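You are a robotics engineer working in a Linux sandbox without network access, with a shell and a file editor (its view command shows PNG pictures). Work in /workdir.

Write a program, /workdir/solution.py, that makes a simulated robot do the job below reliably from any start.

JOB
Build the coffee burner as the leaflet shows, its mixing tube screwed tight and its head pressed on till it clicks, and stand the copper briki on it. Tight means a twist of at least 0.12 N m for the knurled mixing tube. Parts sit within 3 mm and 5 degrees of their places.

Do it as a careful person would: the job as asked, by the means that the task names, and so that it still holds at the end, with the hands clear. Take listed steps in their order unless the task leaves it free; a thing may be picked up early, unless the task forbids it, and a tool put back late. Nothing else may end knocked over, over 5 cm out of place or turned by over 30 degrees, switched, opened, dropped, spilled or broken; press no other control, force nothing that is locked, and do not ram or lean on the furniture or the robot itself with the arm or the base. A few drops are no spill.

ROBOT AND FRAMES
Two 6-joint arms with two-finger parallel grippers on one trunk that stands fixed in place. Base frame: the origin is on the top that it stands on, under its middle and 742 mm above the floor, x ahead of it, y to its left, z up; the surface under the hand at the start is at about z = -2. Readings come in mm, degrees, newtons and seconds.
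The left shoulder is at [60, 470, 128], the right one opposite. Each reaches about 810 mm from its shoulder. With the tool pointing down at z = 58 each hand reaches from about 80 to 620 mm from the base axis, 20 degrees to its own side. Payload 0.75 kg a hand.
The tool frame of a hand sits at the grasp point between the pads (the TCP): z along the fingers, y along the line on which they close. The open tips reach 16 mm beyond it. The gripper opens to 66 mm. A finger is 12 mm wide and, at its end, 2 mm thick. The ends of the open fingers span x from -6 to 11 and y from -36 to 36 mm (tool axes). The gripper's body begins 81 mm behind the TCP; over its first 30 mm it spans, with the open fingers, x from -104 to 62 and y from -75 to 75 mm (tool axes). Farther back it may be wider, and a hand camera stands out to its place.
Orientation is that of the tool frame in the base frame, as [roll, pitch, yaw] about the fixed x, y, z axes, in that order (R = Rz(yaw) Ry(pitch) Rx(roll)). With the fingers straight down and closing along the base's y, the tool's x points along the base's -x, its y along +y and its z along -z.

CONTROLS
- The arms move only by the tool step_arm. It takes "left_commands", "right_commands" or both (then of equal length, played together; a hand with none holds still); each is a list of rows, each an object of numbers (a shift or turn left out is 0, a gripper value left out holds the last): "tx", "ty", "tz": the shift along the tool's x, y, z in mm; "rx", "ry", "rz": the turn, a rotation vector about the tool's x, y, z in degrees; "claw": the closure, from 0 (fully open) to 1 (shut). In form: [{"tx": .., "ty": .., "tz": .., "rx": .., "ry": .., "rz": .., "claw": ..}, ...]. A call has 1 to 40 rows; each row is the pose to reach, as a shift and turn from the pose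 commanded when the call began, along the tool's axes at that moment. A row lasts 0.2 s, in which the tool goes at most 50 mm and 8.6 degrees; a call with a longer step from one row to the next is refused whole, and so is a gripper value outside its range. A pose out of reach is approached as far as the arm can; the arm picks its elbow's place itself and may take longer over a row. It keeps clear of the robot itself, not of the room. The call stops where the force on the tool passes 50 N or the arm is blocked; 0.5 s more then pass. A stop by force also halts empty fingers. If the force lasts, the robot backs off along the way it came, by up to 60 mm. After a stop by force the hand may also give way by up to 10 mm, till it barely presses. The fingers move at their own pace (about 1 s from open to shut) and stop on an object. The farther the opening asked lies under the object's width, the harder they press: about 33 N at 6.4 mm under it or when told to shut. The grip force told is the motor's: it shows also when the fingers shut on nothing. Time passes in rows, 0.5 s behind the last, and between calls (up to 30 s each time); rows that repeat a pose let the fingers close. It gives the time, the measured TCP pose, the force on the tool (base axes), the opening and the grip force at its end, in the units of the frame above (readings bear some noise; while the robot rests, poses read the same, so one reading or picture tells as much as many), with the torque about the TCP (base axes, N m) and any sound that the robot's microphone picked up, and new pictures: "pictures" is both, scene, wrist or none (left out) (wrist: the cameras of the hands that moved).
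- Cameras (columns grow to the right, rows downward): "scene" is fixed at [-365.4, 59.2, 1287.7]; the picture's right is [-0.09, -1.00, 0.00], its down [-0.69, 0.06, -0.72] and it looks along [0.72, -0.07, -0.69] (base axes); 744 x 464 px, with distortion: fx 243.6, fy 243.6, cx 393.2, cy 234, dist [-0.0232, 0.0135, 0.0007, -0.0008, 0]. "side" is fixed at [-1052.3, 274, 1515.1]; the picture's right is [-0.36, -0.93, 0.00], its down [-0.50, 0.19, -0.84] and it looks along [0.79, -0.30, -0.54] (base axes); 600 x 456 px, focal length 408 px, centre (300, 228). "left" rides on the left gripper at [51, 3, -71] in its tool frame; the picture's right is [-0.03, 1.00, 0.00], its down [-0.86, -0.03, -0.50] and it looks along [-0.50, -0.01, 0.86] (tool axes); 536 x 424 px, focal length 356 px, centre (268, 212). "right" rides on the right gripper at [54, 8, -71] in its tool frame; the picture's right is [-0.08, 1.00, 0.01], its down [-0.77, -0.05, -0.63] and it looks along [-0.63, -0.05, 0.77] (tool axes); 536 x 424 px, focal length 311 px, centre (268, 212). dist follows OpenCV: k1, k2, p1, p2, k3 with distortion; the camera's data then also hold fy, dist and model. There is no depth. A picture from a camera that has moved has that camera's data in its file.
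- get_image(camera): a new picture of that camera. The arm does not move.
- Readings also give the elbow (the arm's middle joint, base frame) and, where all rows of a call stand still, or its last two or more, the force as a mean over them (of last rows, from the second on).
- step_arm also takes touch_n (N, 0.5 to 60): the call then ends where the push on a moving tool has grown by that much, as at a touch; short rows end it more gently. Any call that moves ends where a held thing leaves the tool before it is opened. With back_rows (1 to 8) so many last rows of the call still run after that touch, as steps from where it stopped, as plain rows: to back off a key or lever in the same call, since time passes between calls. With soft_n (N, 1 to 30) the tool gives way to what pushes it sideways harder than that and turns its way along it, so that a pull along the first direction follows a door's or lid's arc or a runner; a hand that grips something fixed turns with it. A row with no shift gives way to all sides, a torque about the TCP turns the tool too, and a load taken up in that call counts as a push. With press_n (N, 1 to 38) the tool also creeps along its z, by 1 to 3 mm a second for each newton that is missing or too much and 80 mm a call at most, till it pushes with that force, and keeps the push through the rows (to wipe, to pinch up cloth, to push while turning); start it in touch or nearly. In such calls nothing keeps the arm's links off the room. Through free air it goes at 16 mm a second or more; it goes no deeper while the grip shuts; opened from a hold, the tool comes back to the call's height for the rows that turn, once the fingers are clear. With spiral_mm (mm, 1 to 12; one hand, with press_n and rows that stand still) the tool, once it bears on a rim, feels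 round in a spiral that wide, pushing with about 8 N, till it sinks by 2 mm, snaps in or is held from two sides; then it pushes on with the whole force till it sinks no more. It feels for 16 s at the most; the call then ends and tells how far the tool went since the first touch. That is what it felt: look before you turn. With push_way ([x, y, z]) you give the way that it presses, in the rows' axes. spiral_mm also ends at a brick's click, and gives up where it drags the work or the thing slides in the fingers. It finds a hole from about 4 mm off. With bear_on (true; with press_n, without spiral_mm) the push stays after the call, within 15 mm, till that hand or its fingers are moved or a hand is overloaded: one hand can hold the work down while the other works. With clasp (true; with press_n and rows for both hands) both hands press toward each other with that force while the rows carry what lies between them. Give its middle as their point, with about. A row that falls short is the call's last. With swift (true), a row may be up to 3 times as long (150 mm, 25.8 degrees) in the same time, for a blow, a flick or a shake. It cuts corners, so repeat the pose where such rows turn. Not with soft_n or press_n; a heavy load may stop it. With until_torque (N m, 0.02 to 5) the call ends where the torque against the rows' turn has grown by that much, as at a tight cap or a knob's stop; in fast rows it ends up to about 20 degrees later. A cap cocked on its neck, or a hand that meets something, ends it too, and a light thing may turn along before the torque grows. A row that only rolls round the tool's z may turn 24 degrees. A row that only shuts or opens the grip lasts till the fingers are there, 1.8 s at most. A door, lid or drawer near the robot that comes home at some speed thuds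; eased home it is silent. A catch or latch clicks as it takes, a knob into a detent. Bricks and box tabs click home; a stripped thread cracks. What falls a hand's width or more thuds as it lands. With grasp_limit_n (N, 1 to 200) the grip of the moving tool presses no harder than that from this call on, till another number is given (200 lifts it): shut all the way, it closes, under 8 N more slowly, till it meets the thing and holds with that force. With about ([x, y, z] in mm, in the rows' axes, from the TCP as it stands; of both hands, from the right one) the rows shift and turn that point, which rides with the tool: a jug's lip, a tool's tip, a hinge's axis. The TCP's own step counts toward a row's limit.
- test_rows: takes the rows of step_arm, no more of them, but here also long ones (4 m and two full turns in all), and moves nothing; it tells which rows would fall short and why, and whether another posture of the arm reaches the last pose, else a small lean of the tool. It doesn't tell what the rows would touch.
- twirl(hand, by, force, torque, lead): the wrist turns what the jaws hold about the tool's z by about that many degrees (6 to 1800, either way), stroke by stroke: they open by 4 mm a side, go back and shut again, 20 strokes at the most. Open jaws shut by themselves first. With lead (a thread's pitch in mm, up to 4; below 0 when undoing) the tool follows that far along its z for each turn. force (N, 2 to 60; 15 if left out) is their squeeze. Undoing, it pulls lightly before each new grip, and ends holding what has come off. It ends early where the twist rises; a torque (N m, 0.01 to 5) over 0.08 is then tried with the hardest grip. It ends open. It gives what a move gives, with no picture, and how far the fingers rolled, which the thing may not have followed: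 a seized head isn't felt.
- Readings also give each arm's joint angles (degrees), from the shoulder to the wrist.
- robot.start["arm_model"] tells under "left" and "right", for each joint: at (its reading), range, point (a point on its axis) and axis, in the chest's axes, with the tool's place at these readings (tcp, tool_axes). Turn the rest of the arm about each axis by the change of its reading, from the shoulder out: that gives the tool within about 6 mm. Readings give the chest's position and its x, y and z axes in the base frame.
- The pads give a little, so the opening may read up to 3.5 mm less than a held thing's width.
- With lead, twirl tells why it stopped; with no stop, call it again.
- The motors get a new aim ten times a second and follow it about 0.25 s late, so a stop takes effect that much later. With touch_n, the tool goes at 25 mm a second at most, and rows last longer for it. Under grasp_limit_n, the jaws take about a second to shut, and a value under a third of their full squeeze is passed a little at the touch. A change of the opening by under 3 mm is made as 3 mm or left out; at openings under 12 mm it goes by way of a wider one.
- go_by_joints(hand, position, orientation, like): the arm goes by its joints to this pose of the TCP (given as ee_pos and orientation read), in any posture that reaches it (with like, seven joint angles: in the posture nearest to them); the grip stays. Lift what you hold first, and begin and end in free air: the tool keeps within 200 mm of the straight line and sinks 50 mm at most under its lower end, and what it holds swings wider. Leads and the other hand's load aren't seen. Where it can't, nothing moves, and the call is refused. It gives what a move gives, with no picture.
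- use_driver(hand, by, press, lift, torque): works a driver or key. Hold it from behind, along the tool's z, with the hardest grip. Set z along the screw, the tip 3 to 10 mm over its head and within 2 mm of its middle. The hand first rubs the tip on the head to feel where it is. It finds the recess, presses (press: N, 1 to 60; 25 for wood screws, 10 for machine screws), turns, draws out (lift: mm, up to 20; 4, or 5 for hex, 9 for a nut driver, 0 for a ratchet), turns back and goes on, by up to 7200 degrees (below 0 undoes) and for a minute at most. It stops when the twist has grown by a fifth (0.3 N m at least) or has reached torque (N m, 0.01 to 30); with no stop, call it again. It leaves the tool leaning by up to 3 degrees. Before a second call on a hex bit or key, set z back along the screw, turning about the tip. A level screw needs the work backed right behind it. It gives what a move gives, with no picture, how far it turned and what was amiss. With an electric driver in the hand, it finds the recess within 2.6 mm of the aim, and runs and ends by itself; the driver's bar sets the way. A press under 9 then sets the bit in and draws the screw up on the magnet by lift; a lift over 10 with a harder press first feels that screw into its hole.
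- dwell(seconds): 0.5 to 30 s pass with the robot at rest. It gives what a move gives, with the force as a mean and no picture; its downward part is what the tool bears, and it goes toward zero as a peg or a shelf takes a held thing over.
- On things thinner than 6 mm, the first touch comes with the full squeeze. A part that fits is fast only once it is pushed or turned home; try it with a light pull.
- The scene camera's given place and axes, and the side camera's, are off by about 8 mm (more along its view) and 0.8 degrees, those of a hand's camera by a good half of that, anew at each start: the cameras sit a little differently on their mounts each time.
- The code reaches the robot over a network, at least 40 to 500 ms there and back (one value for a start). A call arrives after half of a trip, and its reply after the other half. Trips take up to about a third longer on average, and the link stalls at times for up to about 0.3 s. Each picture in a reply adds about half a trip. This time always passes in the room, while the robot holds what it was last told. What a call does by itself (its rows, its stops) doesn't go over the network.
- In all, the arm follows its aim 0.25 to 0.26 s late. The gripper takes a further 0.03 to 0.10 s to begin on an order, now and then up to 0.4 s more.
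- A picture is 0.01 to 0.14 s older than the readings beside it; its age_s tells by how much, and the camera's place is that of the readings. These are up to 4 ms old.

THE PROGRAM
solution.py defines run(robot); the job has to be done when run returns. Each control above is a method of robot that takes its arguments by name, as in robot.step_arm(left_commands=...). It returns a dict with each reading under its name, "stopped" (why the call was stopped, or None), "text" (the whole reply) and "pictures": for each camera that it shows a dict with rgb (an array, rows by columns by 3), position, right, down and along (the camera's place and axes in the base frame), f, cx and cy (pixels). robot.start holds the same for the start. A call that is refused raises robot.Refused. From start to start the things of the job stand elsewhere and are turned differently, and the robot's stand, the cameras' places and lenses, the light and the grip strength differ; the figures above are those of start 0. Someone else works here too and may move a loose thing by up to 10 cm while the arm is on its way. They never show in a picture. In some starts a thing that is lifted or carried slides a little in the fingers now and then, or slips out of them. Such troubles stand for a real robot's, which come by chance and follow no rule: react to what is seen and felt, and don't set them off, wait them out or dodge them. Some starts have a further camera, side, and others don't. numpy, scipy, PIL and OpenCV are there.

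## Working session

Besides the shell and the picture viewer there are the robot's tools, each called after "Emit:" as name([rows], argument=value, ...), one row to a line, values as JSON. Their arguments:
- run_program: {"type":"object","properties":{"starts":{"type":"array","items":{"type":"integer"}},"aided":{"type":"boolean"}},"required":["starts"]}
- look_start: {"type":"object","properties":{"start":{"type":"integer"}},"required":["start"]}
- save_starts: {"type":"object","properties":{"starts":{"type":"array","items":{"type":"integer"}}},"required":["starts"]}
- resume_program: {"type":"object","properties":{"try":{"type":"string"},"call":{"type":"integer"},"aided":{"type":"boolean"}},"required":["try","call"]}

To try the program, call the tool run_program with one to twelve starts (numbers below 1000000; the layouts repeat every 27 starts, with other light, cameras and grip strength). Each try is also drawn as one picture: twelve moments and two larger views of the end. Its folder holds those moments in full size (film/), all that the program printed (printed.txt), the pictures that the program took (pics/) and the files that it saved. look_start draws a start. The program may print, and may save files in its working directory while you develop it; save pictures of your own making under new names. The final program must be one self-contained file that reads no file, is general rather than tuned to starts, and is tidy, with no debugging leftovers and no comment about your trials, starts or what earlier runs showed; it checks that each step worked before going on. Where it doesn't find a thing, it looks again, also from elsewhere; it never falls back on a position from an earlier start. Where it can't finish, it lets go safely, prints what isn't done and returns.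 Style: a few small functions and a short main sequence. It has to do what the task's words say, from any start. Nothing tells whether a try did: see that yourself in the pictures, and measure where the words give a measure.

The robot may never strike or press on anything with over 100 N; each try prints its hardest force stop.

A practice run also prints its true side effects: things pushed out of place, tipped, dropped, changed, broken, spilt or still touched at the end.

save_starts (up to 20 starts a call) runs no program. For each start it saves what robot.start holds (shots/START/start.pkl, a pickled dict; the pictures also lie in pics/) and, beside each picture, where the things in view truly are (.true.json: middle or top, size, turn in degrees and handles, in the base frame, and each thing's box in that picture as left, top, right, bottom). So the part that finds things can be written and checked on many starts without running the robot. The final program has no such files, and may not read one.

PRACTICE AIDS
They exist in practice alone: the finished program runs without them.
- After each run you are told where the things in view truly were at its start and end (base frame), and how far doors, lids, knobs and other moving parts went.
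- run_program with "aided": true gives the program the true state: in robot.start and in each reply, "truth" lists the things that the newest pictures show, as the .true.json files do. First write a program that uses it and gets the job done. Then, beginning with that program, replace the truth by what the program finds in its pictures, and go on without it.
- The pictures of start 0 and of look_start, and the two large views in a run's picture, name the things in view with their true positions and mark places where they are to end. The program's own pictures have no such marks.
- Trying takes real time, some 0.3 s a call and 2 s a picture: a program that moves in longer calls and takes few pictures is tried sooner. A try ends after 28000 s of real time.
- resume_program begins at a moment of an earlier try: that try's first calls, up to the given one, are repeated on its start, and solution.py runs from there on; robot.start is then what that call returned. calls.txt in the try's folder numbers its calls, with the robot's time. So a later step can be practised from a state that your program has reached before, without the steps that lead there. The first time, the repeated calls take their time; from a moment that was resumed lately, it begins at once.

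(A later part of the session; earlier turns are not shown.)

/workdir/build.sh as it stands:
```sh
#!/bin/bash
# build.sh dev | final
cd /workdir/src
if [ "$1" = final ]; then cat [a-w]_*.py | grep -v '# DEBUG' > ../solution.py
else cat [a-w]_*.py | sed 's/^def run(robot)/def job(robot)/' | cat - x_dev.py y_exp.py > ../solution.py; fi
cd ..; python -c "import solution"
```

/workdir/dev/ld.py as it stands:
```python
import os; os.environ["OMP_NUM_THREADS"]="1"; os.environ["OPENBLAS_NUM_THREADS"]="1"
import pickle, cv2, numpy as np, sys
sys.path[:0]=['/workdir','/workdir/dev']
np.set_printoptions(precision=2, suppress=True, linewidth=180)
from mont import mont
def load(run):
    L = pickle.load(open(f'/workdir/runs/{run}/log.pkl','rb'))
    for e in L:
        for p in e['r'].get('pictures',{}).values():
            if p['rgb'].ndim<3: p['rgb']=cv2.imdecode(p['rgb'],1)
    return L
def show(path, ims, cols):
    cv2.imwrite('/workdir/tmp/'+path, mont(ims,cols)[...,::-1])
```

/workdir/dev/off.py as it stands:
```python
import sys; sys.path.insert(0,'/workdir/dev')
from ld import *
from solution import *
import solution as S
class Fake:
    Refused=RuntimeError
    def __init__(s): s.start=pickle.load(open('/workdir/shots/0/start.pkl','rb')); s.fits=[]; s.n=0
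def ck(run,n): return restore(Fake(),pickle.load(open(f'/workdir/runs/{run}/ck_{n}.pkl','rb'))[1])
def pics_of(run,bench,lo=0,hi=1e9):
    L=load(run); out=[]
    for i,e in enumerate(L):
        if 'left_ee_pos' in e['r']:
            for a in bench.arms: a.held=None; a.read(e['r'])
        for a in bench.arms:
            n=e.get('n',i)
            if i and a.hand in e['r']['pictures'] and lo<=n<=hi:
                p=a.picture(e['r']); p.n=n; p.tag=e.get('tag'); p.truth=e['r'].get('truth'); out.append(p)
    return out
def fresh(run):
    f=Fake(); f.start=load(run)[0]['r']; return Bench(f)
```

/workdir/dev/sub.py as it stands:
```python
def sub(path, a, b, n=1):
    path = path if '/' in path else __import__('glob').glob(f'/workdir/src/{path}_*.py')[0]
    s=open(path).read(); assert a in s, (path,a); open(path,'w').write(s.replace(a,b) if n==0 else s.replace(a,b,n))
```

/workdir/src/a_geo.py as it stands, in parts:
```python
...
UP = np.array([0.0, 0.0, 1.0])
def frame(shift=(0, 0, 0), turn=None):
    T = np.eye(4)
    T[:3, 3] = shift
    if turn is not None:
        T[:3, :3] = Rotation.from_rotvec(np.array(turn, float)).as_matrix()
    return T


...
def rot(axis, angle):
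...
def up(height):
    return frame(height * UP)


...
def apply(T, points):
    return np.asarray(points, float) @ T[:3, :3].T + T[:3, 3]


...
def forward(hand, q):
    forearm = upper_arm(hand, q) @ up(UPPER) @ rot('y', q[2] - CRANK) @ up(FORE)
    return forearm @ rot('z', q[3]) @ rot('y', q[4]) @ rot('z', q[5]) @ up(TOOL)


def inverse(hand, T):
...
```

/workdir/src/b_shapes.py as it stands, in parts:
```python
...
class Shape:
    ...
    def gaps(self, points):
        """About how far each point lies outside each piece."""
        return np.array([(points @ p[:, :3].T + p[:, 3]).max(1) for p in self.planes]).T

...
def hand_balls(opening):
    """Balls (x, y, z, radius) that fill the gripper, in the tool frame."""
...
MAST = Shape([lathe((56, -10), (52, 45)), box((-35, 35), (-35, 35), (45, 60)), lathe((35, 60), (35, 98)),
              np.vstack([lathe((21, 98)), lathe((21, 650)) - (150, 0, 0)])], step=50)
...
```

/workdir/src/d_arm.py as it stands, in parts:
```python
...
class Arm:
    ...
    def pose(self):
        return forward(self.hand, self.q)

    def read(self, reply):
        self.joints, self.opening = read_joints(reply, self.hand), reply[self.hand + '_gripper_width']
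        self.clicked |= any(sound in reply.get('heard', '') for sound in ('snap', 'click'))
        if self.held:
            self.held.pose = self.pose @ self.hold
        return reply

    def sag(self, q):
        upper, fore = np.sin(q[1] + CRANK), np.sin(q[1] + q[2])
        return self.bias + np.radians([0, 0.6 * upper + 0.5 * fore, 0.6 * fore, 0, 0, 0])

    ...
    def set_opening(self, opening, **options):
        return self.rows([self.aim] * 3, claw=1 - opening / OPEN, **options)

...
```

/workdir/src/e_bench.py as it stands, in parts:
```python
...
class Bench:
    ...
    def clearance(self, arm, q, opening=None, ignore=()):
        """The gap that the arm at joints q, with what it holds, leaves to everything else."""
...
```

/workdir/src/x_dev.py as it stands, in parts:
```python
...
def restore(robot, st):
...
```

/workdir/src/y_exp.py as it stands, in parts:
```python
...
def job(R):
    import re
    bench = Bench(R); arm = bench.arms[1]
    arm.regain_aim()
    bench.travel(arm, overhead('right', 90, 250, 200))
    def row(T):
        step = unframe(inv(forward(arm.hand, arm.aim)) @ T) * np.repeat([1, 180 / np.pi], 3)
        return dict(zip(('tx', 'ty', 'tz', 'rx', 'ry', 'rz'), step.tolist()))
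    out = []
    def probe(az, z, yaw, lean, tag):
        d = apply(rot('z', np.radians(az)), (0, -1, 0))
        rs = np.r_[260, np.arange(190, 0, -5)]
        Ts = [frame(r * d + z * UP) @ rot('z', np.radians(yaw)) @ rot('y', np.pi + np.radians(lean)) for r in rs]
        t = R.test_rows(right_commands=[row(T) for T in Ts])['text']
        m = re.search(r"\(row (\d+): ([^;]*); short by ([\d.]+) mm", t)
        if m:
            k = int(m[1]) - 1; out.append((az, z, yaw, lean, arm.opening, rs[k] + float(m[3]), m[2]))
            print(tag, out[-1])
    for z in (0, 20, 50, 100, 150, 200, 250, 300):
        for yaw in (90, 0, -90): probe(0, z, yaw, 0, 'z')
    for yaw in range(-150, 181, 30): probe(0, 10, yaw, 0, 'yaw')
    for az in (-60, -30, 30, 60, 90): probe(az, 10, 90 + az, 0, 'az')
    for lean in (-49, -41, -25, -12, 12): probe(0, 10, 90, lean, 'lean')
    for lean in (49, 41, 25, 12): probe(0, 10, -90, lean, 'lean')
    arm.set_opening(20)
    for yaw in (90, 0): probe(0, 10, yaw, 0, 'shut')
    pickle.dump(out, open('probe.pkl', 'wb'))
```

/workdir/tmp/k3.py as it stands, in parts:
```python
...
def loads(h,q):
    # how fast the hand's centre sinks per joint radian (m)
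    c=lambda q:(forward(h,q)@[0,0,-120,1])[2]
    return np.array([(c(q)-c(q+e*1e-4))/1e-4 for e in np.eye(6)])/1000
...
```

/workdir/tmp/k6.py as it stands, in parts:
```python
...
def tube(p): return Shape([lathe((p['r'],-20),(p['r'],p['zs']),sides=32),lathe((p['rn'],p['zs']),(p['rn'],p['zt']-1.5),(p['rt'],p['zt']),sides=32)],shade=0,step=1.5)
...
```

```bash
cd /workdir && cat > tmp/t.py <<'E'
import sys; sys.path.insert(0,'/workdir/dev')
from off import *
out=pickle.load(open('/workdir/runs/019_start6/probe.pkl','rb'))
for az,z,yaw,lean,op,r,_ in out:
    if r>255: continue
    d = apply(rot('z', np.radians(az)), (0, -1, 0))
    T=frame(r * d + z * UP) @ rot('z', np.radians(yaw)) @ rot('y', np.pi + np.radians(lean))
    s=''
    for o in (66,38):
        b=hand_balls(o); g=MAST.gaps(apply(T,b[:,:3]))-b[:,3:]
        i,j=np.unravel_index(g.argmin(),g.shape); s+=' | %5.1f ball %s piece %d'%(g.min(),b[i].round(),j)
    print(az,z,yaw,lean,op,r,s)
E
python tmp/t.py; python - <<'E'
import sys; sys.path.insert(0,'/workdir/dev')
from off import *
st=pickle.load(open('/workdir/runs/016_start6/states.pkl','rb'))
for n in (95,96,97):
    b=restore(Fake(),pickle.loads(st[n])); a=b.arms[1]
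    print(n,np.degrees(a.offset),a.pose[:3].round(2).tolist(),forward('right',a.aim)[:3,3],forward('right',a.joints)[:3,3],b.tube.pose[:3,3],b.clearance(a,a.q,ignore=[b.tube]))
E
```

```text
0 0 90 0 65.9 134.0  | -14.4 ball [ -92.    0. -127.   36.] piece 3 | -14.4 ball [ -92.    0. -127.   36.] piece 3
0 0 0 0 65.9 111.0  |  -3.1 ball [  0.  56. -95.  23.] piece 2 |  -3.1 ball [  0.  56. -95.  23.] piece 2
0 0 -90 0 65.9 96.0  | -11.0 ball [ 52.   0. -85.  20.] piece 2 | -11.0 ball [ 52.   0. -85.  20.] piece 2
0 20 90 0 65.9 135.0  | -12.0 ball [ -92.    0. -127.   36.] piece 3 | -12.0 ball [ -92.    0. -127.   36.] piece 3
0 20 0 0 65.9 107.0  |  -6.0 ball [  0.  56. -95.  23.] piece 2 |  -6.0 ball [  0.  56. -95.  23.] piece 2
0 20 -90 0 65.9 87.0  | -13.0 ball [ 52.   0. -85.  20.] piece 2 | -13.0 ball [ 52.   0. -85.  20.] piece 2
0 50 90 0 65.9 133.0  | -10.9 ball [ -92.    0. -127.   36.] piece 3 | -10.9 ball [ -92.    0. -127.   36.] piece 3
0 50 0 0 65.9 95.0  |  -3.0 ball [  0.  56. -95.  23.] piece 3 |  -3.0 ball [  0.  56. -95.  23.] piece 3
0 50 -90 0 65.9 81.0  | -10.3 ball [ 52.   0. -85.  20.] piece 3 | -10.3 ball [ 52.   0. -85.  20.] piece 3
0 100 90 0 65.9 118.0  | -13.8 ball [ -92.    0. -127.   36.] piece 3 | -13.8 ball [ -92.    0. -127.   36.] piece 3
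0 100 0 0 65.9 91.0  |  -0.4 ball [  0.  56. -95.  23.] piece 3 |  -0.4 ball [  0.  56. -95.  23.] piece 3
0 100 -90 0 65.9 47.0  | -16.9 ball [ 52.   0. -85.  20.] piece 3 | -16.9 ball [ 52.   0. -85.  20.] piece 3
0 150 90 0 65.9 49.0  |   2.8 ball [-20.  52. -55.  13.] piece 3 |  -3.6 ball [-20.  38. -55.  13.] piece 3
0 150 0 0 65.9 78.0  |  -5.7 ball [ 18.  52. -55.  13.] piece 3 |   0.9 ball [  0.  56. -95.  23.] piece 3
0 150 -90 0 65.9 47.0  |  -4.0 ball [ 52.   0. -85.  20.] piece 3 |  -4.0 ball [ 52.   0. -85.  20.] piece 3
0 200 90 0 65.9 47.0  |  -5.4 ball [-20.  52. -55.  13.] piece 3 |  -6.6 ball [-20.  38. -55.  13.] piece 3
0 200 0 0 65.9 42.0  |  -7.9 ball [ 15.  47. -33.  10.] piece 3 |  -9.1 ball [ 18.  38. -55.  13.] piece 3
0 200 -90 0 65.9 48.0  |  -2.6 ball [ 18. -52. -55.  13.] piece 3 |  -3.6 ball [ 18. -38. -55.  13.] piece 3
0 250 90 0 65.9 45.0  |  -8.6 ball [-20.  52. -55.  13.] piece 3 |  -3.1 ball [-20.  38. -55.  13.] piece 3
0 250 0 0 65.9 21.0  | -16.6 ball [ 52.   0. -85.  20.] piece 3 | -16.6 ball [ 52.   0. -85.  20.] piece 3
0 250 -90 0 65.9 46.0  |  -5.7 ball [ 18. -52. -55.  13.] piece 3 |  -0.7 ball [ 18. -38. -55.  13.] piece 3
0 300 90 0 65.9 28.0  | -14.3 ball [-20.  52. -55.  13.] piece 3 |  -6.9 ball [  0.  56. -95.  23.] piece 3
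0 300 -90 0 65.9 26.0  | -14.3 ball [ 18. -52. -55.  13.] piece 3 |  -8.3 ball [  0. -56. -95.  23.] piece 3
0 10 -150 0 65.9 113.0  |   0.6 ball [ 16. -49. -44.  11.] piece 0 |   7.7 ball [ 18. -38. -55.  13.] piece 0
0 10 -120 0 65.9 86.0  |  -6.4 ball [ 52.   0. -85.  20.] piece 2 |  -6.4 ball [ 52.   0. -85.  20.] piece 2
0 10 -90 0 65.9 94.0  | -13.0 ball [ 52.   0. -85.  20.] piece 2 | -13.0 ball [ 52.   0. -85.  20.] piece 2
0 10 -60 0 65.9 86.0  |  -6.4 ball [ 52.   0. -85.  20.] piece 2 |  -6.4 ball [ 52.   0. -85.  20.] piece 2
0 10 -30 0 65.9 113.0  |   0.6 ball [ 16.  49. -44.  11.] piece 0 |   7.7 ball [ 18.  38. -55.  13.] piece 0
0 10 0 0 65.9 110.0  |  -4.1 ball [  0.  56. -95.  23.] piece 2 |  -4.1 ball [  0.  56. -95.  23.] piece 2
0 10 30 0 65.9 113.0  |   0.3 ball [-17.  49. -44.  11.] piece 0 |   7.0 ball [-20.  38. -55.  13.] piece 0
0 10 60 0 65.9 87.0  |  -4.3 ball [-20.  52. -55.  13.] piece 1 |  -2.4 ball [-17.  35. -44.  11.] piece 0
0 10 90 0 65.9 134.0  | -13.7 ball [ -92.    0. -127.   36.] piece 3 | -13.7 ball [ -92.    0. -127.   36.] piece 3
0 10 120 0 65.9 111.0  | -10.2 ball [ -92.    0. -127.   36.] piece 3 | -10.2 ball [ -92.    0. -127.   36.] piece 3
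0 10 150 0 65.9 113.0  |   0.3 ball [-17. -49. -44.  11.] piece 0 |   7.0 ball [-20. -38. -55.  13.] piece 0
0 10 180 0 65.9 110.0  |  -4.1 ball [  0. -56. -95.  23.] piece 2 |  -4.1 ball [  0. -56. -95.  23.] piece 2
-60 10 30 0 65.9 144.0  | -14.3 ball [ -92.    0. -127.   36.] piece 3 | -14.3 ball [ -92.    0. -127.   36.] piece 3
-30 10 60 0 65.9 140.0  | -13.4 ball [ -92.    0. -127.   36.] piece 3 | -13.4 ball [ -92.    0. -127.   36.] piece 3
30 10 120 0 65.9 129.0  | -14.1 ball [ -92.    0. -127.   36.] piece 3 | -14.1 ball [ -92.    0. -127.   36.] piece 3
60 10 150 0 65.9 125.0  | -15.1 ball [ -92.    0. -127.   36.] piece 3 | -15.1 ball [ -92.    0. -127.   36.] piece 3
90 10 180 0 65.9 125.0  | -14.3 ball [ -92.    0. -127.   36.] piece 3 | -14.3 ball [ -92.    0. -127.   36.] piece 3
0 10 90 -25 65.9 75.0  |  -8.5 ball [ -92.    0. -127.   36.] piece 3 |  -8.5 ball [ -92.    0. -127.   36.] piece 3
0 10 90 -12 65.9 107.0  | -11.2 ball [ -92.    0. -127.   36.] piece 3 | -11.2 ball [ -92.    0. -127.   36.] piece 3
0 10 90 12 65.9 162.0  | -18.9 ball [ -92.    0. -127.   36.] piece 2 | -18.9 ball [ -92.    0. -127.   36.] piece 2
0 10 90 0 19.8 134.0  | -13.7 ball [ -92.    0. -127.   36.] piece 3 | -13.7 ball [ -92.    0. -127.   36.] piece 3
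0 10 0 0 19.8 109.0  |  -5.1 ball [  0.  56. -95.  23.] piece 2 |  -5.1 ball [  0.  56. -95.  23.] piece 2
95 [-0.59 -0.11 -0.34  1.87  0.4   2.7 ] [[-0.99, 0.05, -0.14, 226.25], [0.05, 1.0, 0.03, -466.78], [0.14, 0.03, -0.99, 325.74]] [ 226.31 -470.52  323.91] [ 227.38 -470.81  323.61] [-20.74 -73.84   7.12] 40
96 [-0.59 -0.11 -0.34  1.87  0.4   2.7 ] [[0.22, -0.81, -0.54, 164.57], [-0.79, -0.47, 0.39, -149.53], [-0.57, 0.34, -0.75, 162.58]] [ 162.13 -149.71  159.19] [ 163.76 -153.1   156.25] [-20.74 -73.84   7.12] 40
97 [-0.59 -0.11 -0.34  1.87  0.4   2.7 ] [[0.58, -0.45, -0.67, 6.89], [-0.31, -0.89, 0.33, -85.13], [-0.75, 0.01, -0.66, 62.81]] [  6.04 -88.44  62.62] [  4.77 -90.88  56.85] [-20.74 -73.84   7.12] 1.0054017946772191
```

```bash
cd /workdir && python - <<'E'
s=open('src/y_exp.py').read()
i=s.index("    for z in (0, 20")
s=s[:i]+'''    for op in (66, 38, 10):
        arm.set_opening(op)
        for yaw, z, lean in ((30, 10, 0), (90, 10, -25), (60, 10, -30), (0, 150, 0), (90, 50, -30)): probe(0, z, yaw, lean, 'op')
    pickle.dump(out, open('probe.pkl', 'wb'))
'''
open('src/y_exp.py','w').write(s)
E
./build.sh
```

```text
(no output)
```

Emit:
run_program(starts=[9], aided=true)

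```text
start 9: the program ran to its end; ended at 2 s after 2 calls; force stops 0; side effects: none; picture: runs/020_start9/film.png
truly, at the start (base frame, mm): burner body middle [254.0, 60.0, 49.0], turned 29.0 degrees; flame cap middle [117.0, 201.0, -1.0], turned 123.0 degrees; pot rest middle [321.0, -165.0, 32.0], turned -175.0 degrees; pot rest middle [324.0, -201.0, 32.0], turned -175.0 degrees; pot rest middle [327.0, -237.0, 32.0], turned -175.0 degrees; pot rest middle [330.0, -273.0, 32.0], turned -175.0 degrees; copper briki middle [166.0, -189.0, 37.0], turned 13.0 degrees; knurled mixing tube middle [88.0, 26.0, 4.0], turned -73.0 degrees; burner head middle [-3.0, 192.0, 1.0], turned -151.0 degrees; leaflet middle [513.0, -70.0, 132.0], turned -95.0 degrees; pot rest rack middle [311.0, -220.0, 4.0], turned -175.0 degrees
truly, at the end (base frame, mm): burner body middle [254.0, 60.0, 49.0], turned 29.0 degrees; flame cap middle [117.0, 201.0, -1.0], turned 123.0 degrees; pot rest middle [321.0, -165.0, 32.0], turned -175.0 degrees; pot rest middle [324.0, -201.0, 32.0], turned -175.0 degrees; pot rest middle [327.0, -237.0, 32.0], turned -175.0 degrees; pot rest middle [330.0, -273.0, 32.0], turned -175.0 degrees; copper briki middle [166.0, -189.0, 37.0], turned 13.0 degrees; knurled mixing tube middle [88.0, 26.0, 4.0], turned -73.0 degrees; burner head middle [-3.0, 192.0, 1.0], turned -151.0 degrees; leaflet middle [513.0, -70.0, 132.0], turned -95.0 degrees; pot rest rack middle [311.0, -220.0, 4.0], turned -175.0 degrees
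ht', 90, 250, 200))
    ~~~~~~~~~~~~^^^^^^^^^^^^^^^^^^^^^^^^^^^^^^^^^^^^^^
  File "solution.py", line 587, in travel
    self.drive(other, overhead(other.hand, 0, 170, 320))
    ~~~~~~~~~~^^^^^^^^^^^^^^^^^^^^^^^^^^^^^^^^^^^^^^^^^^
  File "solution.py", line 592, in drive
    arm.regain_aim()
    ~~~~~~~~~~~~~~^^
  File "solution.py", line 415, in regain_aim
    self.read(self.robot.go_by_joints(hand=self.hand, position=T[:3, 3].tolist(), orientation=angles.tolist()))
              ~~~~~~~~~~~~~~~~~~~~~~~^^^^^^^^^^^^^^^^^^^^^^^^^^^^^^^^^^^^^^^^^^^^^^^^^^^^^^^^^^^^^^^^^^^^^^^^^
  File "solution.py", line 1072, in call
    r = getattr(s.robot, name)(**kw)
           ~~~~~~~~~~~~^^
Refused: it found no way there; nothing moved

calls 1 cpu 0
```

```bash
cd /workdir && python - <<'E'
import pickle
for k in range(40):
    s=pickle.load(open(f'shots/{k}/start.pkl','rb'))
    print(k,s['left_ee_pos'],s['left_joint angles'],s['right_ee_pos'],s['right_joint angles'])
E
```

```text
0 [299.9, 468.6, 317.7] [0.5, -19.4, 0.0, 92.6, -0.2, 108.0, 0.4] [320.0, -467.0, 323.7] [0.7, -15.5, 0.0, 87.9, 0.0, 108.5, 0.7]
1 [396.0, 468.5, 274.8] [0.3, -3.1, 0.0, 84.8, -0.1, 99.6, 0.3] [304.0, -431.2, 281.5] [9.0, -19.6, 0.0, 99.9, 0.0, 100.8, 8.9]
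2 [331.6, 121.8, 236.9] [52.1, 18.0, 0.0, 64.1, 0.0, 99.3, 51.8] [323.1, -139.1, 236.7] [51.4, 13.7, 0.0, 70.3, 0.2, 97.3, 50.8]
3 [285.7, 30.9, 234.8] [62.7, 32.2, 0.0, 41.6, 0.1, 107.6, 62.3] [348.4, -273.2, 236.3] [34.3, -1.1, 0.0, 89.8, 0.0, 92.6, 34.0]
4 [286.9, 20.3, 237.1] [63.2, 36.8, 0.0, 32.9, 0.1, 111.7, 62.8] [368.5, -342.5, 240.2] [22.4, -4.1, 0.0, 92.5, 0.1, 92.7, 22.4]
5 [395.4, 471.8, 261.6] [-0.3, -3.5, 0.0, 87.7, 0.0, 97.1, -0.4] [348.2, -437.3, 268.6] [6.4, -12.0, 0.0, 95.4, 0.1, 97.8, 6.3]
6 [280.6, 69.1, 278.6] [61.2, 25.0, 0.0, 44.8, 0.0, 111.6, 60.7] [336.9, -246.8, 236.9] [38.9, 0.0, 0.0, 88.3, 0.0, 92.8, 38.6]
7 [317.3, 155.9, 238.1] [50.7, 10.1, 0.0, 75.1, 0.0, 96.1, 50.3] [343.0, -74.4, 237.4] [54.4, 30.0, 0.0, 44.7, 0.1, 106.5, 53.9]
8 [393.6, 470.8, 201.4] [-0.1, -3.8, 0.0, 99.6, 0.0, 85.5, -0.4] [278.2, -312.3, 336.7] [35.8, -12.8, 0.0, 82.9, 0.1, 111.2, 35.6]
9 [349.7, 44.7, 234.1] [55.8, 42.6, 0.0, 22.8, 0.0, 116.0, 55.4] [317.4, -272.8, 305.9] [37.6, -4.2, 0.0, 80.0, -0.2, 105.4, 37.3]
10 [349.0, 45.0, 230.4] [55.8, 41.1, 0.0, 26.3, 0.1, 114.1, 55.3] [332.3, -253.8, 282.3] [38.4, -0.5, 0.0, 80.3, 0.0, 101.6, 38.2]
11 [286.6, 25.2, 235.5] [63.0, 34.6, 0.0, 37.1, 0.0, 109.7, 62.4] [402.5, -379.8, 272.8] [14.8, 0.6, 0.0, 80.8, 0.0, 99.9, 14.7]
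12 [299.7, 470.0, 311.8] [0.0, -19.7, 0.0, 94.1, 0.0, 106.8, -0.4] [344.6, -444.4, 318.1] [5.1, -11.0, 0.0, 84.7, -0.1, 107.3, 5.0]
13 [287.5, 12.5, 236.1] [63.5, 40.5, 0.0, 26.4, 0.1, 114.5, 63.1] [311.3, -279.4, 289.7] [37.2, -6.5, 0.0, 85.6, 0.1, 102.1, 36.9]
14 [299.9, 468.9, 317.4] [0.4, -19.4, 0.0, 92.6, -0.2, 107.9, 0.4] [258.5, -383.4, 323.1] [23.6, -23.3, 0.0, 94.7, 0.0, 109.7, 23.7]
15 [394.3, 470.4, 201.7] [-0.1, -3.7, 0.0, 99.5, 0.0, 85.5, -0.3] [394.4, -472.0, 201.8] [-0.4, -3.7, 0.0, 99.4, 0.1, 85.5, -0.3]
16 [347.9, 53.8, 235.6] [55.3, 37.7, 0.0, 31.6, 0.1, 112.1, 54.8] [325.6, -262.6, 273.6] [38.0, -3.0, 0.0, 84.8, 0.0, 99.4, 37.8]
17 [286.5, 27.9, 232.4] [62.9, 33.2, 0.0, 40.3, 0.0, 107.9, 62.3] [393.4, -371.6, 234.9] [16.4, -1.5, 0.0, 90.5, 0.0, 92.2, 16.3]
18 [328.3, 129.5, 240.2] [51.8, 16.2, 0.0, 66.1, 0.1, 99.0, 51.4] [310.3, -167.7, 240.2] [50.4, 7.4, 0.0, 78.3, 0.0, 95.6, 50.0]
19 [286.8, 15.6, 231.5] [63.5, 38.0, 0.0, 31.8, 0.1, 111.6, 62.9] [286.5, -208.0, 282.4] [49.1, -1.0, 0.0, 80.8, 0.1, 101.2, 48.9]
20 [323.6, 141.9, 236.8] [51.2, 13.3, 0.0, 70.9, 0.1, 97.1, 51.0] [320.3, -147.1, 237.2] [51.1, 11.9, 0.0, 72.8, 0.1, 96.6, 50.6]
21 [394.6, 469.1, 201.8] [0.2, -3.8, 0.0, 99.5, -0.2, 85.3, 0.0] [297.2, -294.8, 339.6] [36.4, -7.8, 0.0, 77.2, 0.1, 111.8, 36.2]
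22 [286.2, 29.0, 241.3] [62.8, 33.8, 0.0, 37.4, 0.1, 110.2, 62.3] [270.8, -228.2, 321.1] [48.9, -3.9, 0.0, 76.6, 0.0, 108.6, 48.7]
23 [393.9, 470.7, 201.4] [-0.1, -3.7, 0.0, 99.5, -0.1, 85.5, -0.3] [303.5, -367.4, 333.8] [22.9, -14.1, 0.0, 84.6, -0.1, 110.5, 22.9]
24 [395.9, 471.0, 274.6] [-0.2, -3.1, 0.0, 84.7, 0.0, 99.7, -0.4] [391.3, -457.4, 282.6] [2.2, -3.7, 0.0, 83.9, 0.0, 101.0, 2.3]
25 [336.5, 106.0, 239.7] [52.8, 21.8, 0.0, 57.7, 0.1, 101.8, 52.3] [311.0, -165.1, 240.2] [50.5, 7.9, 0.0, 77.7, 0.1, 95.7, 50.0]
26 [333.4, 115.7, 242.5] [52.3, 19.4, 0.0, 60.8, 0.0, 101.0, 52.0] [316.7, -154.9, 279.5] [50.8, 11.6, 0.0, 65.0, 0.1, 104.7, 50.4]
27 [395.9, 468.3, 283.9] [0.3, -2.8, 0.0, 82.6, -0.1, 101.4, 0.2] [342.3, -431.0, 290.6] [7.9, -12.4, 0.0, 91.5, 0.0, 101.9, 7.8]
28 [395.8, 468.3, 251.4] [0.3, -3.7, 0.0, 89.9, -0.1, 95.0, 0.3] [309.1, -325.0, 258.4] [30.2, -12.4, 0.0, 97.8, 0.0, 95.9, 29.8]
29 [270.4, 103.4, 278.4] [60.2, 15.4, 0.0, 59.9, 0.0, 106.0, 59.9] [323.1, -139.5, 236.9] [51.5, 13.6, 0.0, 70.5, 0.0, 97.3, 51.0]
30 [285.8, 32.6, 234.3] [62.7, 31.7, 0.0, 42.4, 0.1, 107.2, 62.2] [393.6, -373.9, 236.4] [16.1, -1.5, 0.0, 90.3, -0.1, 92.5, 15.8]
31 [287.0, 21.2, 237.2] [63.2, 36.3, 0.0, 33.7, 0.1, 111.4, 62.7] [339.1, -244.2, 270.0] [39.0, 1.3, 0.0, 80.5, 0.0, 99.5, 38.8]
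32 [395.8, 471.8, 274.1] [-0.3, -3.1, 0.0, 84.9, 0.1, 99.5, -0.4] [318.9, -417.5, 281.0] [11.4, -16.5, 0.0, 97.2, 0.1, 100.4, 11.3]
33 [345.8, 68.5, 234.2] [54.6, 32.1, 0.0, 41.7, 0.0, 107.6, 54.0] [378.5, -330.4, 236.8] [23.7, -1.4, 0.0, 90.0, -0.1, 92.6, 23.6]
34 [308.8, 172.1, 238.1] [50.1, 6.5, 0.0, 80.0, 0.0, 94.8, 49.7] [331.7, -116.0, 237.4] [52.5, 19.1, 0.0, 62.2, 0.1, 100.0, 52.0]
35 [299.9, 470.0, 320.8] [0.0, -19.2, 0.0, 91.8, -0.1, 108.6, -0.1] [258.3, -362.2, 327.3] [28.3, -21.5, 0.0, 92.4, 0.2, 110.1, 28.2]
36 [340.1, 92.1, 234.7] [53.5, 25.1, 0.0, 53.4, 0.0, 102.8, 53.0] [298.4, -189.6, 299.6] [49.7, 4.3, 0.0, 70.9, 0.0, 106.0, 49.3]
37 [334.5, 110.5, 230.9] [52.6, 20.3, 0.0, 61.6, 0.1, 99.5, 52.2] [309.6, -169.1, 260.6] [50.3, 7.5, 0.0, 74.3, 0.1, 99.5, 49.9]
38 [395.1, 471.3, 231.5] [-0.3, -3.9, 0.0, 93.9, 0.1, 91.3, -0.4] [375.3, -352.6, 238.4] [20.4, -3.6, 0.0, 92.3, 0.1, 92.4, 20.3]
39 [396.4, 470.5, 304.3] [-0.1, -1.8, 0.0, 77.5, 0.0, 105.6, -0.4] [282.1, -309.5, 312.1] [35.8, -13.4, 0.0, 88.3, 0.1, 106.2, 35.6]
```

```bash
cd /workdir && python - <<'E'
import sys; sys.path.insert(0,'dev')
from sub import sub
sub('d',"T = up(10) @ forward(self.hand, self.joints - self.sag(self.q))","aim = self.joints - self.sag(self.q) - (0, 0.02, 0, 0, 0, 0)\n        T = forward(self.hand, aim)")
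sub('d',"self.aim, self.aim_known, self.bias = inverse(self.hand, T), True, np.zeros(6)","self.aim, self.aim_known, self.bias = aim, True, np.zeros(6)")
E
./build.sh
```

```text
(no output)
```

Emit:
run_program(starts=[9], aided=true)

```text
start 9: the program ran to its end; ended at 23 s after 22 calls; force stops 0; side effects: none; picture: runs/021_start9/film.png
truly, at the start (base frame, mm): burner body middle [254.0, 60.0, 49.0], turned 29.0 degrees; flame cap middle [117.0, 201.0, -1.0], turned 123.0 degrees; pot rest middle [321.0, -165.0, 32.0], turned -175.0 degrees; pot rest middle [324.0, -201.0, 32.0], turned -175.0 degrees; pot rest middle [327.0, -237.0, 32.0], turned -175.0 degrees; pot rest middle [330.0, -273.0, 32.0], turned -175.0 degrees; copper briki middle [166.0, -189.0, 37.0], turned 13.0 degrees; knurled mixing tube middle [88.0, 26.0, 4.0], turned -73.0 degrees; burner head middle [-3.0, 192.0, 1.0], turned -151.0 degrees; leaflet middle [513.0, -70.0, 132.0], turned -95.0 degrees; pot rest rack middle [311.0, -220.0, 4.0], turned -175.0 degrees
truly, at the end (base frame, mm): burner body middle [254.0, 60.0, 49.0], turned 29.0 degrees; flame cap middle [117.0, 201.0, -1.0], turned 123.0 degrees; pot rest middle [321.0, -165.0, 32.0], turned -175.0 degrees; pot rest middle [324.0, -201.0, 32.0], turned -175.0 degrees; pot rest middle [327.0, -237.0, 32.0], turned -175.0 degrees; pot rest middle [330.0, -273.0, 32.0], turned -175.0 degrees; copper briki middle [166.0, -189.0, 37.0], turned 13.0 degrees; knurled mixing tube middle [88.0, 26.0, 4.0], turned -73.0 degrees; burner head middle [-3.0, 192.0, 1.0], turned -151.0 degrees; pot rest rack middle [311.0, -220.0, 4.0], turned -175.0 degrees
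op (0, 10, 30, 0, 66.0, np.float64(113.0), "the arm would meet the robot's body")
op (0, 10, 90, -25, 66.0, np.float64(75.0), "the arm would meet the robot's body")
op (0, 10, 60, -30, 66.0, np.float64(67.0), "the arm would meet the robot's body")
op (0, 150, 0, 0, 66.0, np.float64(78.0), "the arm would meet the robot's body")
op (0, 50, 90, -30, 66.0, np.float64(58.0), "the arm would meet the robot's body")
op (0, 10, 30, 0, 38.1, np.float64(103.0), "the arm would meet the robot's body")
op (0, 10, 90, -25, 38.1, np.float64(75.0), "the arm would meet the robot's body")
op (0, 10, 60, -30, 38.1, np.float64(67.0), "the arm would meet the robot's body")
op (0, 150, 0, 0, 38.1, np.float64(64.0), "the arm would meet the robot's body")
op (0, 50, 90, -30, 38.1, np.float64(62.0), "the arm would meet the robot's body")
op (0, 10, 30, 0, 9.9, np.float64(98.0), "the arm would meet the robot's body")
op (0, 10, 90, -25, 9.9, np.float64(75.0), "the arm would meet the robot's body")
op (0, 10, 60, -30, 9.9, np.float64(66.0), "the arm would meet the robot's body")
op (0, 150, 0, 0, 9.9, np.float64(50.0), "the arm would meet the robot's body")
op (0, 50, 90, -30, 9.9, np.float64(65.0), "the arm would meet the robot's body")
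calls 22 cpu 0
```

```bash
cd /workdir && for r in 016_start1 016_start21 015_start3; do echo == $r; awk '/head cost/{p=1} /cap cost/{p=0} p' runs/$r/printed.txt | cut -c1-170 | head -40; done
```

```text
== 016_start1
== #265 head cost 0.7 left lean 0 w 40.6 to [136.44  -4.99 114.94]
   #270 look head 0.79 [-4.78  1.67 -0.12] [ 0.04 -0.07 -0.84]
   grasp error [ 0.1   0.18  0.55 -0.05  0.19 -0.  ]
   #275 grip 39.2 32.3
   #279 look head 0.73 [-0.04 -0.2  -0.17] [-0.41 -0.08  0.12]
   #279 look body 0.81 [0.11 1.75 0.17] [ 0.05  0.04 -0.04]
   #286 over [-0.07  0.48 10.58] [ 0.32  0.12 -0.01] [-0.9, 5.5, -1.9]
   #287 sunk [ 0.21 -0.42  7.04] [ 0.47  0.15 -0.08] [-0.1, 3.9, 7.1]
      press 8 [0.7, -1.8, 8.1] [137.25  -7.21 140.51]
      press 14 [-0.3, -2.5, 14.9] [137.24  -7.23 139.  ]
      press 20 [-1.0, 2.5, 16.3] [137.18  -6.89 133.47]
   #291 heard: snap
      press 27 [0.3, -4.2, 10.6] [136.79  -3.08 108.58]
   #292 down [ -0.44   5.13 -24.37] [ 4.38  0.7  -0.1 ] [-1.3, 8.0, 4.6]
   #297 look body 0.83 [ 0.6  -0.8   0.07] [-0.08 -0.02 -0.15]
   #297 look head 0.69 [ 0.05 -0.61  1.03] [-0.52 -0.69 -0.02]
   seat head [ 0.61 -0.01  1.03  0.64 -0.59 -0.02]
== 016_start21
== #323 head cost 0.7 left lean 0 w 41.4 to [151.78   8.4  115.86]
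   #325 look head 0.67 [-3.59 -1.27  0.56] [-0.07 -0.05 -0.  ]
   grasp error [ 0.42 -0.14  0.16  0.04 -0.05 -0.05]
   #330 grip 38.9 32.8
   #333 look head 0.69 [ 0.03 -0.75 -2.72] [-0.71 -0.09  0.09]
   #333 look body 0.82 [ 0.06 -0.09 -0.07] [-0.   -0.04 -0.04]
   #337 over [-0.17 -0.49 10.64] [ 0.04  0.05 -0.04] [1.0, -2.6, -0.5]
   #338 sunk [ 0.07 -1.04  5.76] [ 0.47  0.16 -0.01] [-1.0, 3.4, 4.3]
      press 8 [0.0, -3.6, 12.0] [152.31   4.71 141.81]
      press 14 [0.3, -2.5, 17.5] [152.3    4.75 141.25]
      press 20 [-0.1, -3.6, 21.4] [152.35   4.89 139.52]
   #342 heard: snap
      press 27 [-0.5, 0.5, 24.6] [152.35   5.09 135.39]
   #343 down [ 0.2  -0.63 -1.02] [ 1.18  0.28 -0.  ] [-0.2, 0.9, 9.5]
   #348 look body 0.83 [ 0.02 -0.14  0.07] [ 0.   -0.   -0.04]
   #348 look head 0.64 [ 0.06 -1.11 -1.63] [-0.76  0.02 -0.05]
   seat head [ 1.11 -0.11 -1.63 -0.12 -0.75 -0.05]
== 015_start3
```

```bash
cd /workdir && for r in 016_start1 016_start21 016_start8; do echo == $r; awk '/tighten/{p=1} /head cost/{p=0} p' runs/$r/printed.txt | grep -v "grasp error" | cut -c1-190 | head -40; done; cat runs/017_start21/printed.txt | cut -c1-330; cat runs/*/printed.txt | grep -h heard | sed 's/#[0-9]*//' | sort | uniq -c
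```

```text
== 016_start1
== #115 tighten right 31
   #120 look body 0.78 [-1.36 -1.45  0.77] [-0.04 -0.06  0.21]
   #125 grip 19.8 32.2
      stroke 0.101 0.15 29 [-0.2, -0.3, 14.3] 19.2
   #168 look body 0.8 [ 0.27 -0.25  0.12] [-0.02 -0.06 -0.21]
   #176 grip 19.7 32.3
      stroke 0.106 0.15 28 [0.0, 0.2, 15.1] 19.8
   #226 look body 0.81 [-0.02  0.1   0.01] [ 0.01 -0.03  0.2 ]
   #234 grip 19.6 32.8
      tight 18 [0.13, 0.11, 0.13, 0.11, 0.14, 0.14] [0.12, 0.15] [-0.1, -0.1, 18.8]
      tight 26 [0.17, 0.15, 0.16, 0.22, 0.23, 0.27] [0.12, 0.15] [-0.3, -1.7, 19.3]
      tight 34 [0.47, 0.52, 0.56, 0.55, 0.6, 0.63] [0.12, 0.15] [0.6, 1.8, 36.2]
   #265 look body 0.83 [ 0.03 -0.07 -0.46] [-0.05 -0.03 -0.05]
   #265 look body 0.83 [ 0.02 -0.04 -0.  ] [-0.03 -0.01  0.01]
   #265 look tube 0.71 [ 0.68  0.19 -0.87] [ 0.96 -3.67 -0.08]
   seat tube [ 0.11 -0.7  -0.88 -3.75 -0.57 -0.08]
== 016_start21
== #136 tighten left 31
   #138 look body 0.78 [0.27 0.01 0.62] [-0.04 -0.23  0.16]
   #149 grip 20.5 33.5
      stroke 0.082 0.11 30 [-1.2, -0.5, 16.3] 20.2
   #187 look body 0.77 [ 0.31 -0.19  0.01] [-0.06 -0.1  -0.12]
   #193 grip 20.0 32.8
      stroke 0.086 0.13 29 [-0.9, 0.7, 16.0] 20.0
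   #232 look body 0.78 [-0.38 -0.01 -0.3 ] [-0.04 -0.05 -0.11]
   #238 grip 20.0 33.5
      stroke 0.088 0.14 29 [0.7, -1.0, 16.9] 20.0
   #277 look body 0.77 [ 0.08 -0.33 -0.01] [ 0.02 -0.02 -0.02]
   #286 grip 20.2 33.1
      tight 18 [0.21, 0.19, 0.18, 0.22, 0.19, 0.22] [0.08, 0.11, 0.07, 0.1, 0.1, 0.11, 0.14, 0.17] [-0.4, -0.9, 18.8]
      tight 26 [0.17, 0.21, 0.25, 0.33, 0.28, 0.3] [0.08, 0.11, 0.07, 0.1, 0.1, 0.11, 0.14, 0.17] [-0.4, -3.0, 26.2]
   #323 look body 0.8 [-1.01 -0.02  0.15] [-0.07  0.05 -0.02]
   #323 look body 0.8 [-0.02 -0.04 -0.  ] [-0.03  0.02 -0.  ]
   #323 look tube 0.6 [ 0.5  -1.45 -1.21] [-1.22 -0.45 -0.01]
   seat tube [ 1.5   0.29 -1.21  0.27 -1.27 -0.  ]
== 016_start8
== #119 tighten right 31
   #124 look body 0.85 [ 0.34 -0.14 -0.63] [0.03 0.11 0.23]
   #130 grip 21.6 33.1
      tight 18 [0.14, 0.15, 0.13, 0.12, 0.13, 0.12] [0.11, 0.13, 0.1, 0.11, 0.14, 0.16, 0.14, 0.14] [-0.5, -0.1, 17.3]
      tight 26 [0.15, 0.16, 0.15, 0.17, 0.14, 0.15] [0.11, 0.13, 0.1, 0.11, 0.14, 0.16, 0.14, 0.14] [1.6, 1.0, 24.4]
      tight 34 [0.18, 0.19, 0.23, 0.26, 0.32, 0.4] [0.11, 0.13, 0.1, 0.11, 0.14, 0.16, 0.14, 0.14] [0.6, 1.3, 29.0]
   #175 look body 0.78 [0.27 0.07 0.19] [-0.02  0.03 -0.  ]
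   #175 look body 0.78 [-0.02 -0.01  0.  ] [-0.01  0.01  0.  ]
   #175 look tube 0.61 [ 0.   -0.17  0.34] [-4.7  -0.22  0.11]
   seat tube [-0.16  0.02  0.34  0.48  4.68  0.1 ]
3 3.8 107.7 0.11/95/0 0.10/92/0 0.08/89/0 0.11/86/0 0.05/83/0 0.10/80/0 0.10/78/-1 0.11/75/-1 0.11/72/-1 0.17/69/-1 0.13/66/-1 0.14/65/-3 0.12/62/-3 0.20/60/-4 0.11/59/-6 0.15/58/-8 0.21/57/-10 0.22/56/-12
7 8.0 107.5 0.16/56/-13 0.19/54/-13 0.20/53/-13 0.21/52/-13 0.17/51/-14 0.21/49/-14 0.16/49/-15 0.24/48/-15
12 13.3 107.5 0.28/48/-16 0.24/48/-18 0.30/48/-19 0.26/48/-20 0.27/48/-22 0.23/48/-23 0.32/48/-24 0.29/48/-26
18 17.9 106.9 0.34/48/-27 0.33/48/-28 0.37/48/-29 0.33/48/-30 0.31/48/-31 0.36/48/-33 0.32/48/-34 0.34/48/-35
0 2.6 107.1 -0.16/48/-34 -0.10/48/-33 -0.17/48/-31 -0.08/48/-30 -0.16/49/-29
4 2.7 106.9 -0.18/48/-28 -0.17/48/-26 -0.15/48/-25 -0.21/48/-24 -0.16/49/-23 -0.18/48/-21
8 11.3 106.9 -0.20/49/-21 -0.23/50/-21 -0.18/52/-21 -0.20/53/-21 -0.20/55/-21 -0.20/56/-21
12 14.4 106.8 -0.17/57/-21 -0.19/58/-21 -0.20/60/-21 -0.18/61/-21 -0.18/63/-21 -0.19/64/-21
16 16.5 106.9 -0.13/65/-21 -0.17/66/-21 -0.16/68/-21 -0.17/69/-21 -0.11/70/-21 -0.10/72/-21 -0.13/74/-21 -0.12/75/-21
20 22.5 106.7 -0.08/76/-21 -0.13/77/-21 -0.14/78/-21 -0.11/80/-21 -0.12/81/-21 -0.08/82/-21 -0.11/84/-21 -0.10/85/-21 -0.11/87/-21 -0.09/88/-21 -0.10/90/-21 -0.09/91/-21 -0.07/93/-21 -0.15/94/-21
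calls 398 cpu 1
      4     heard: snap
```

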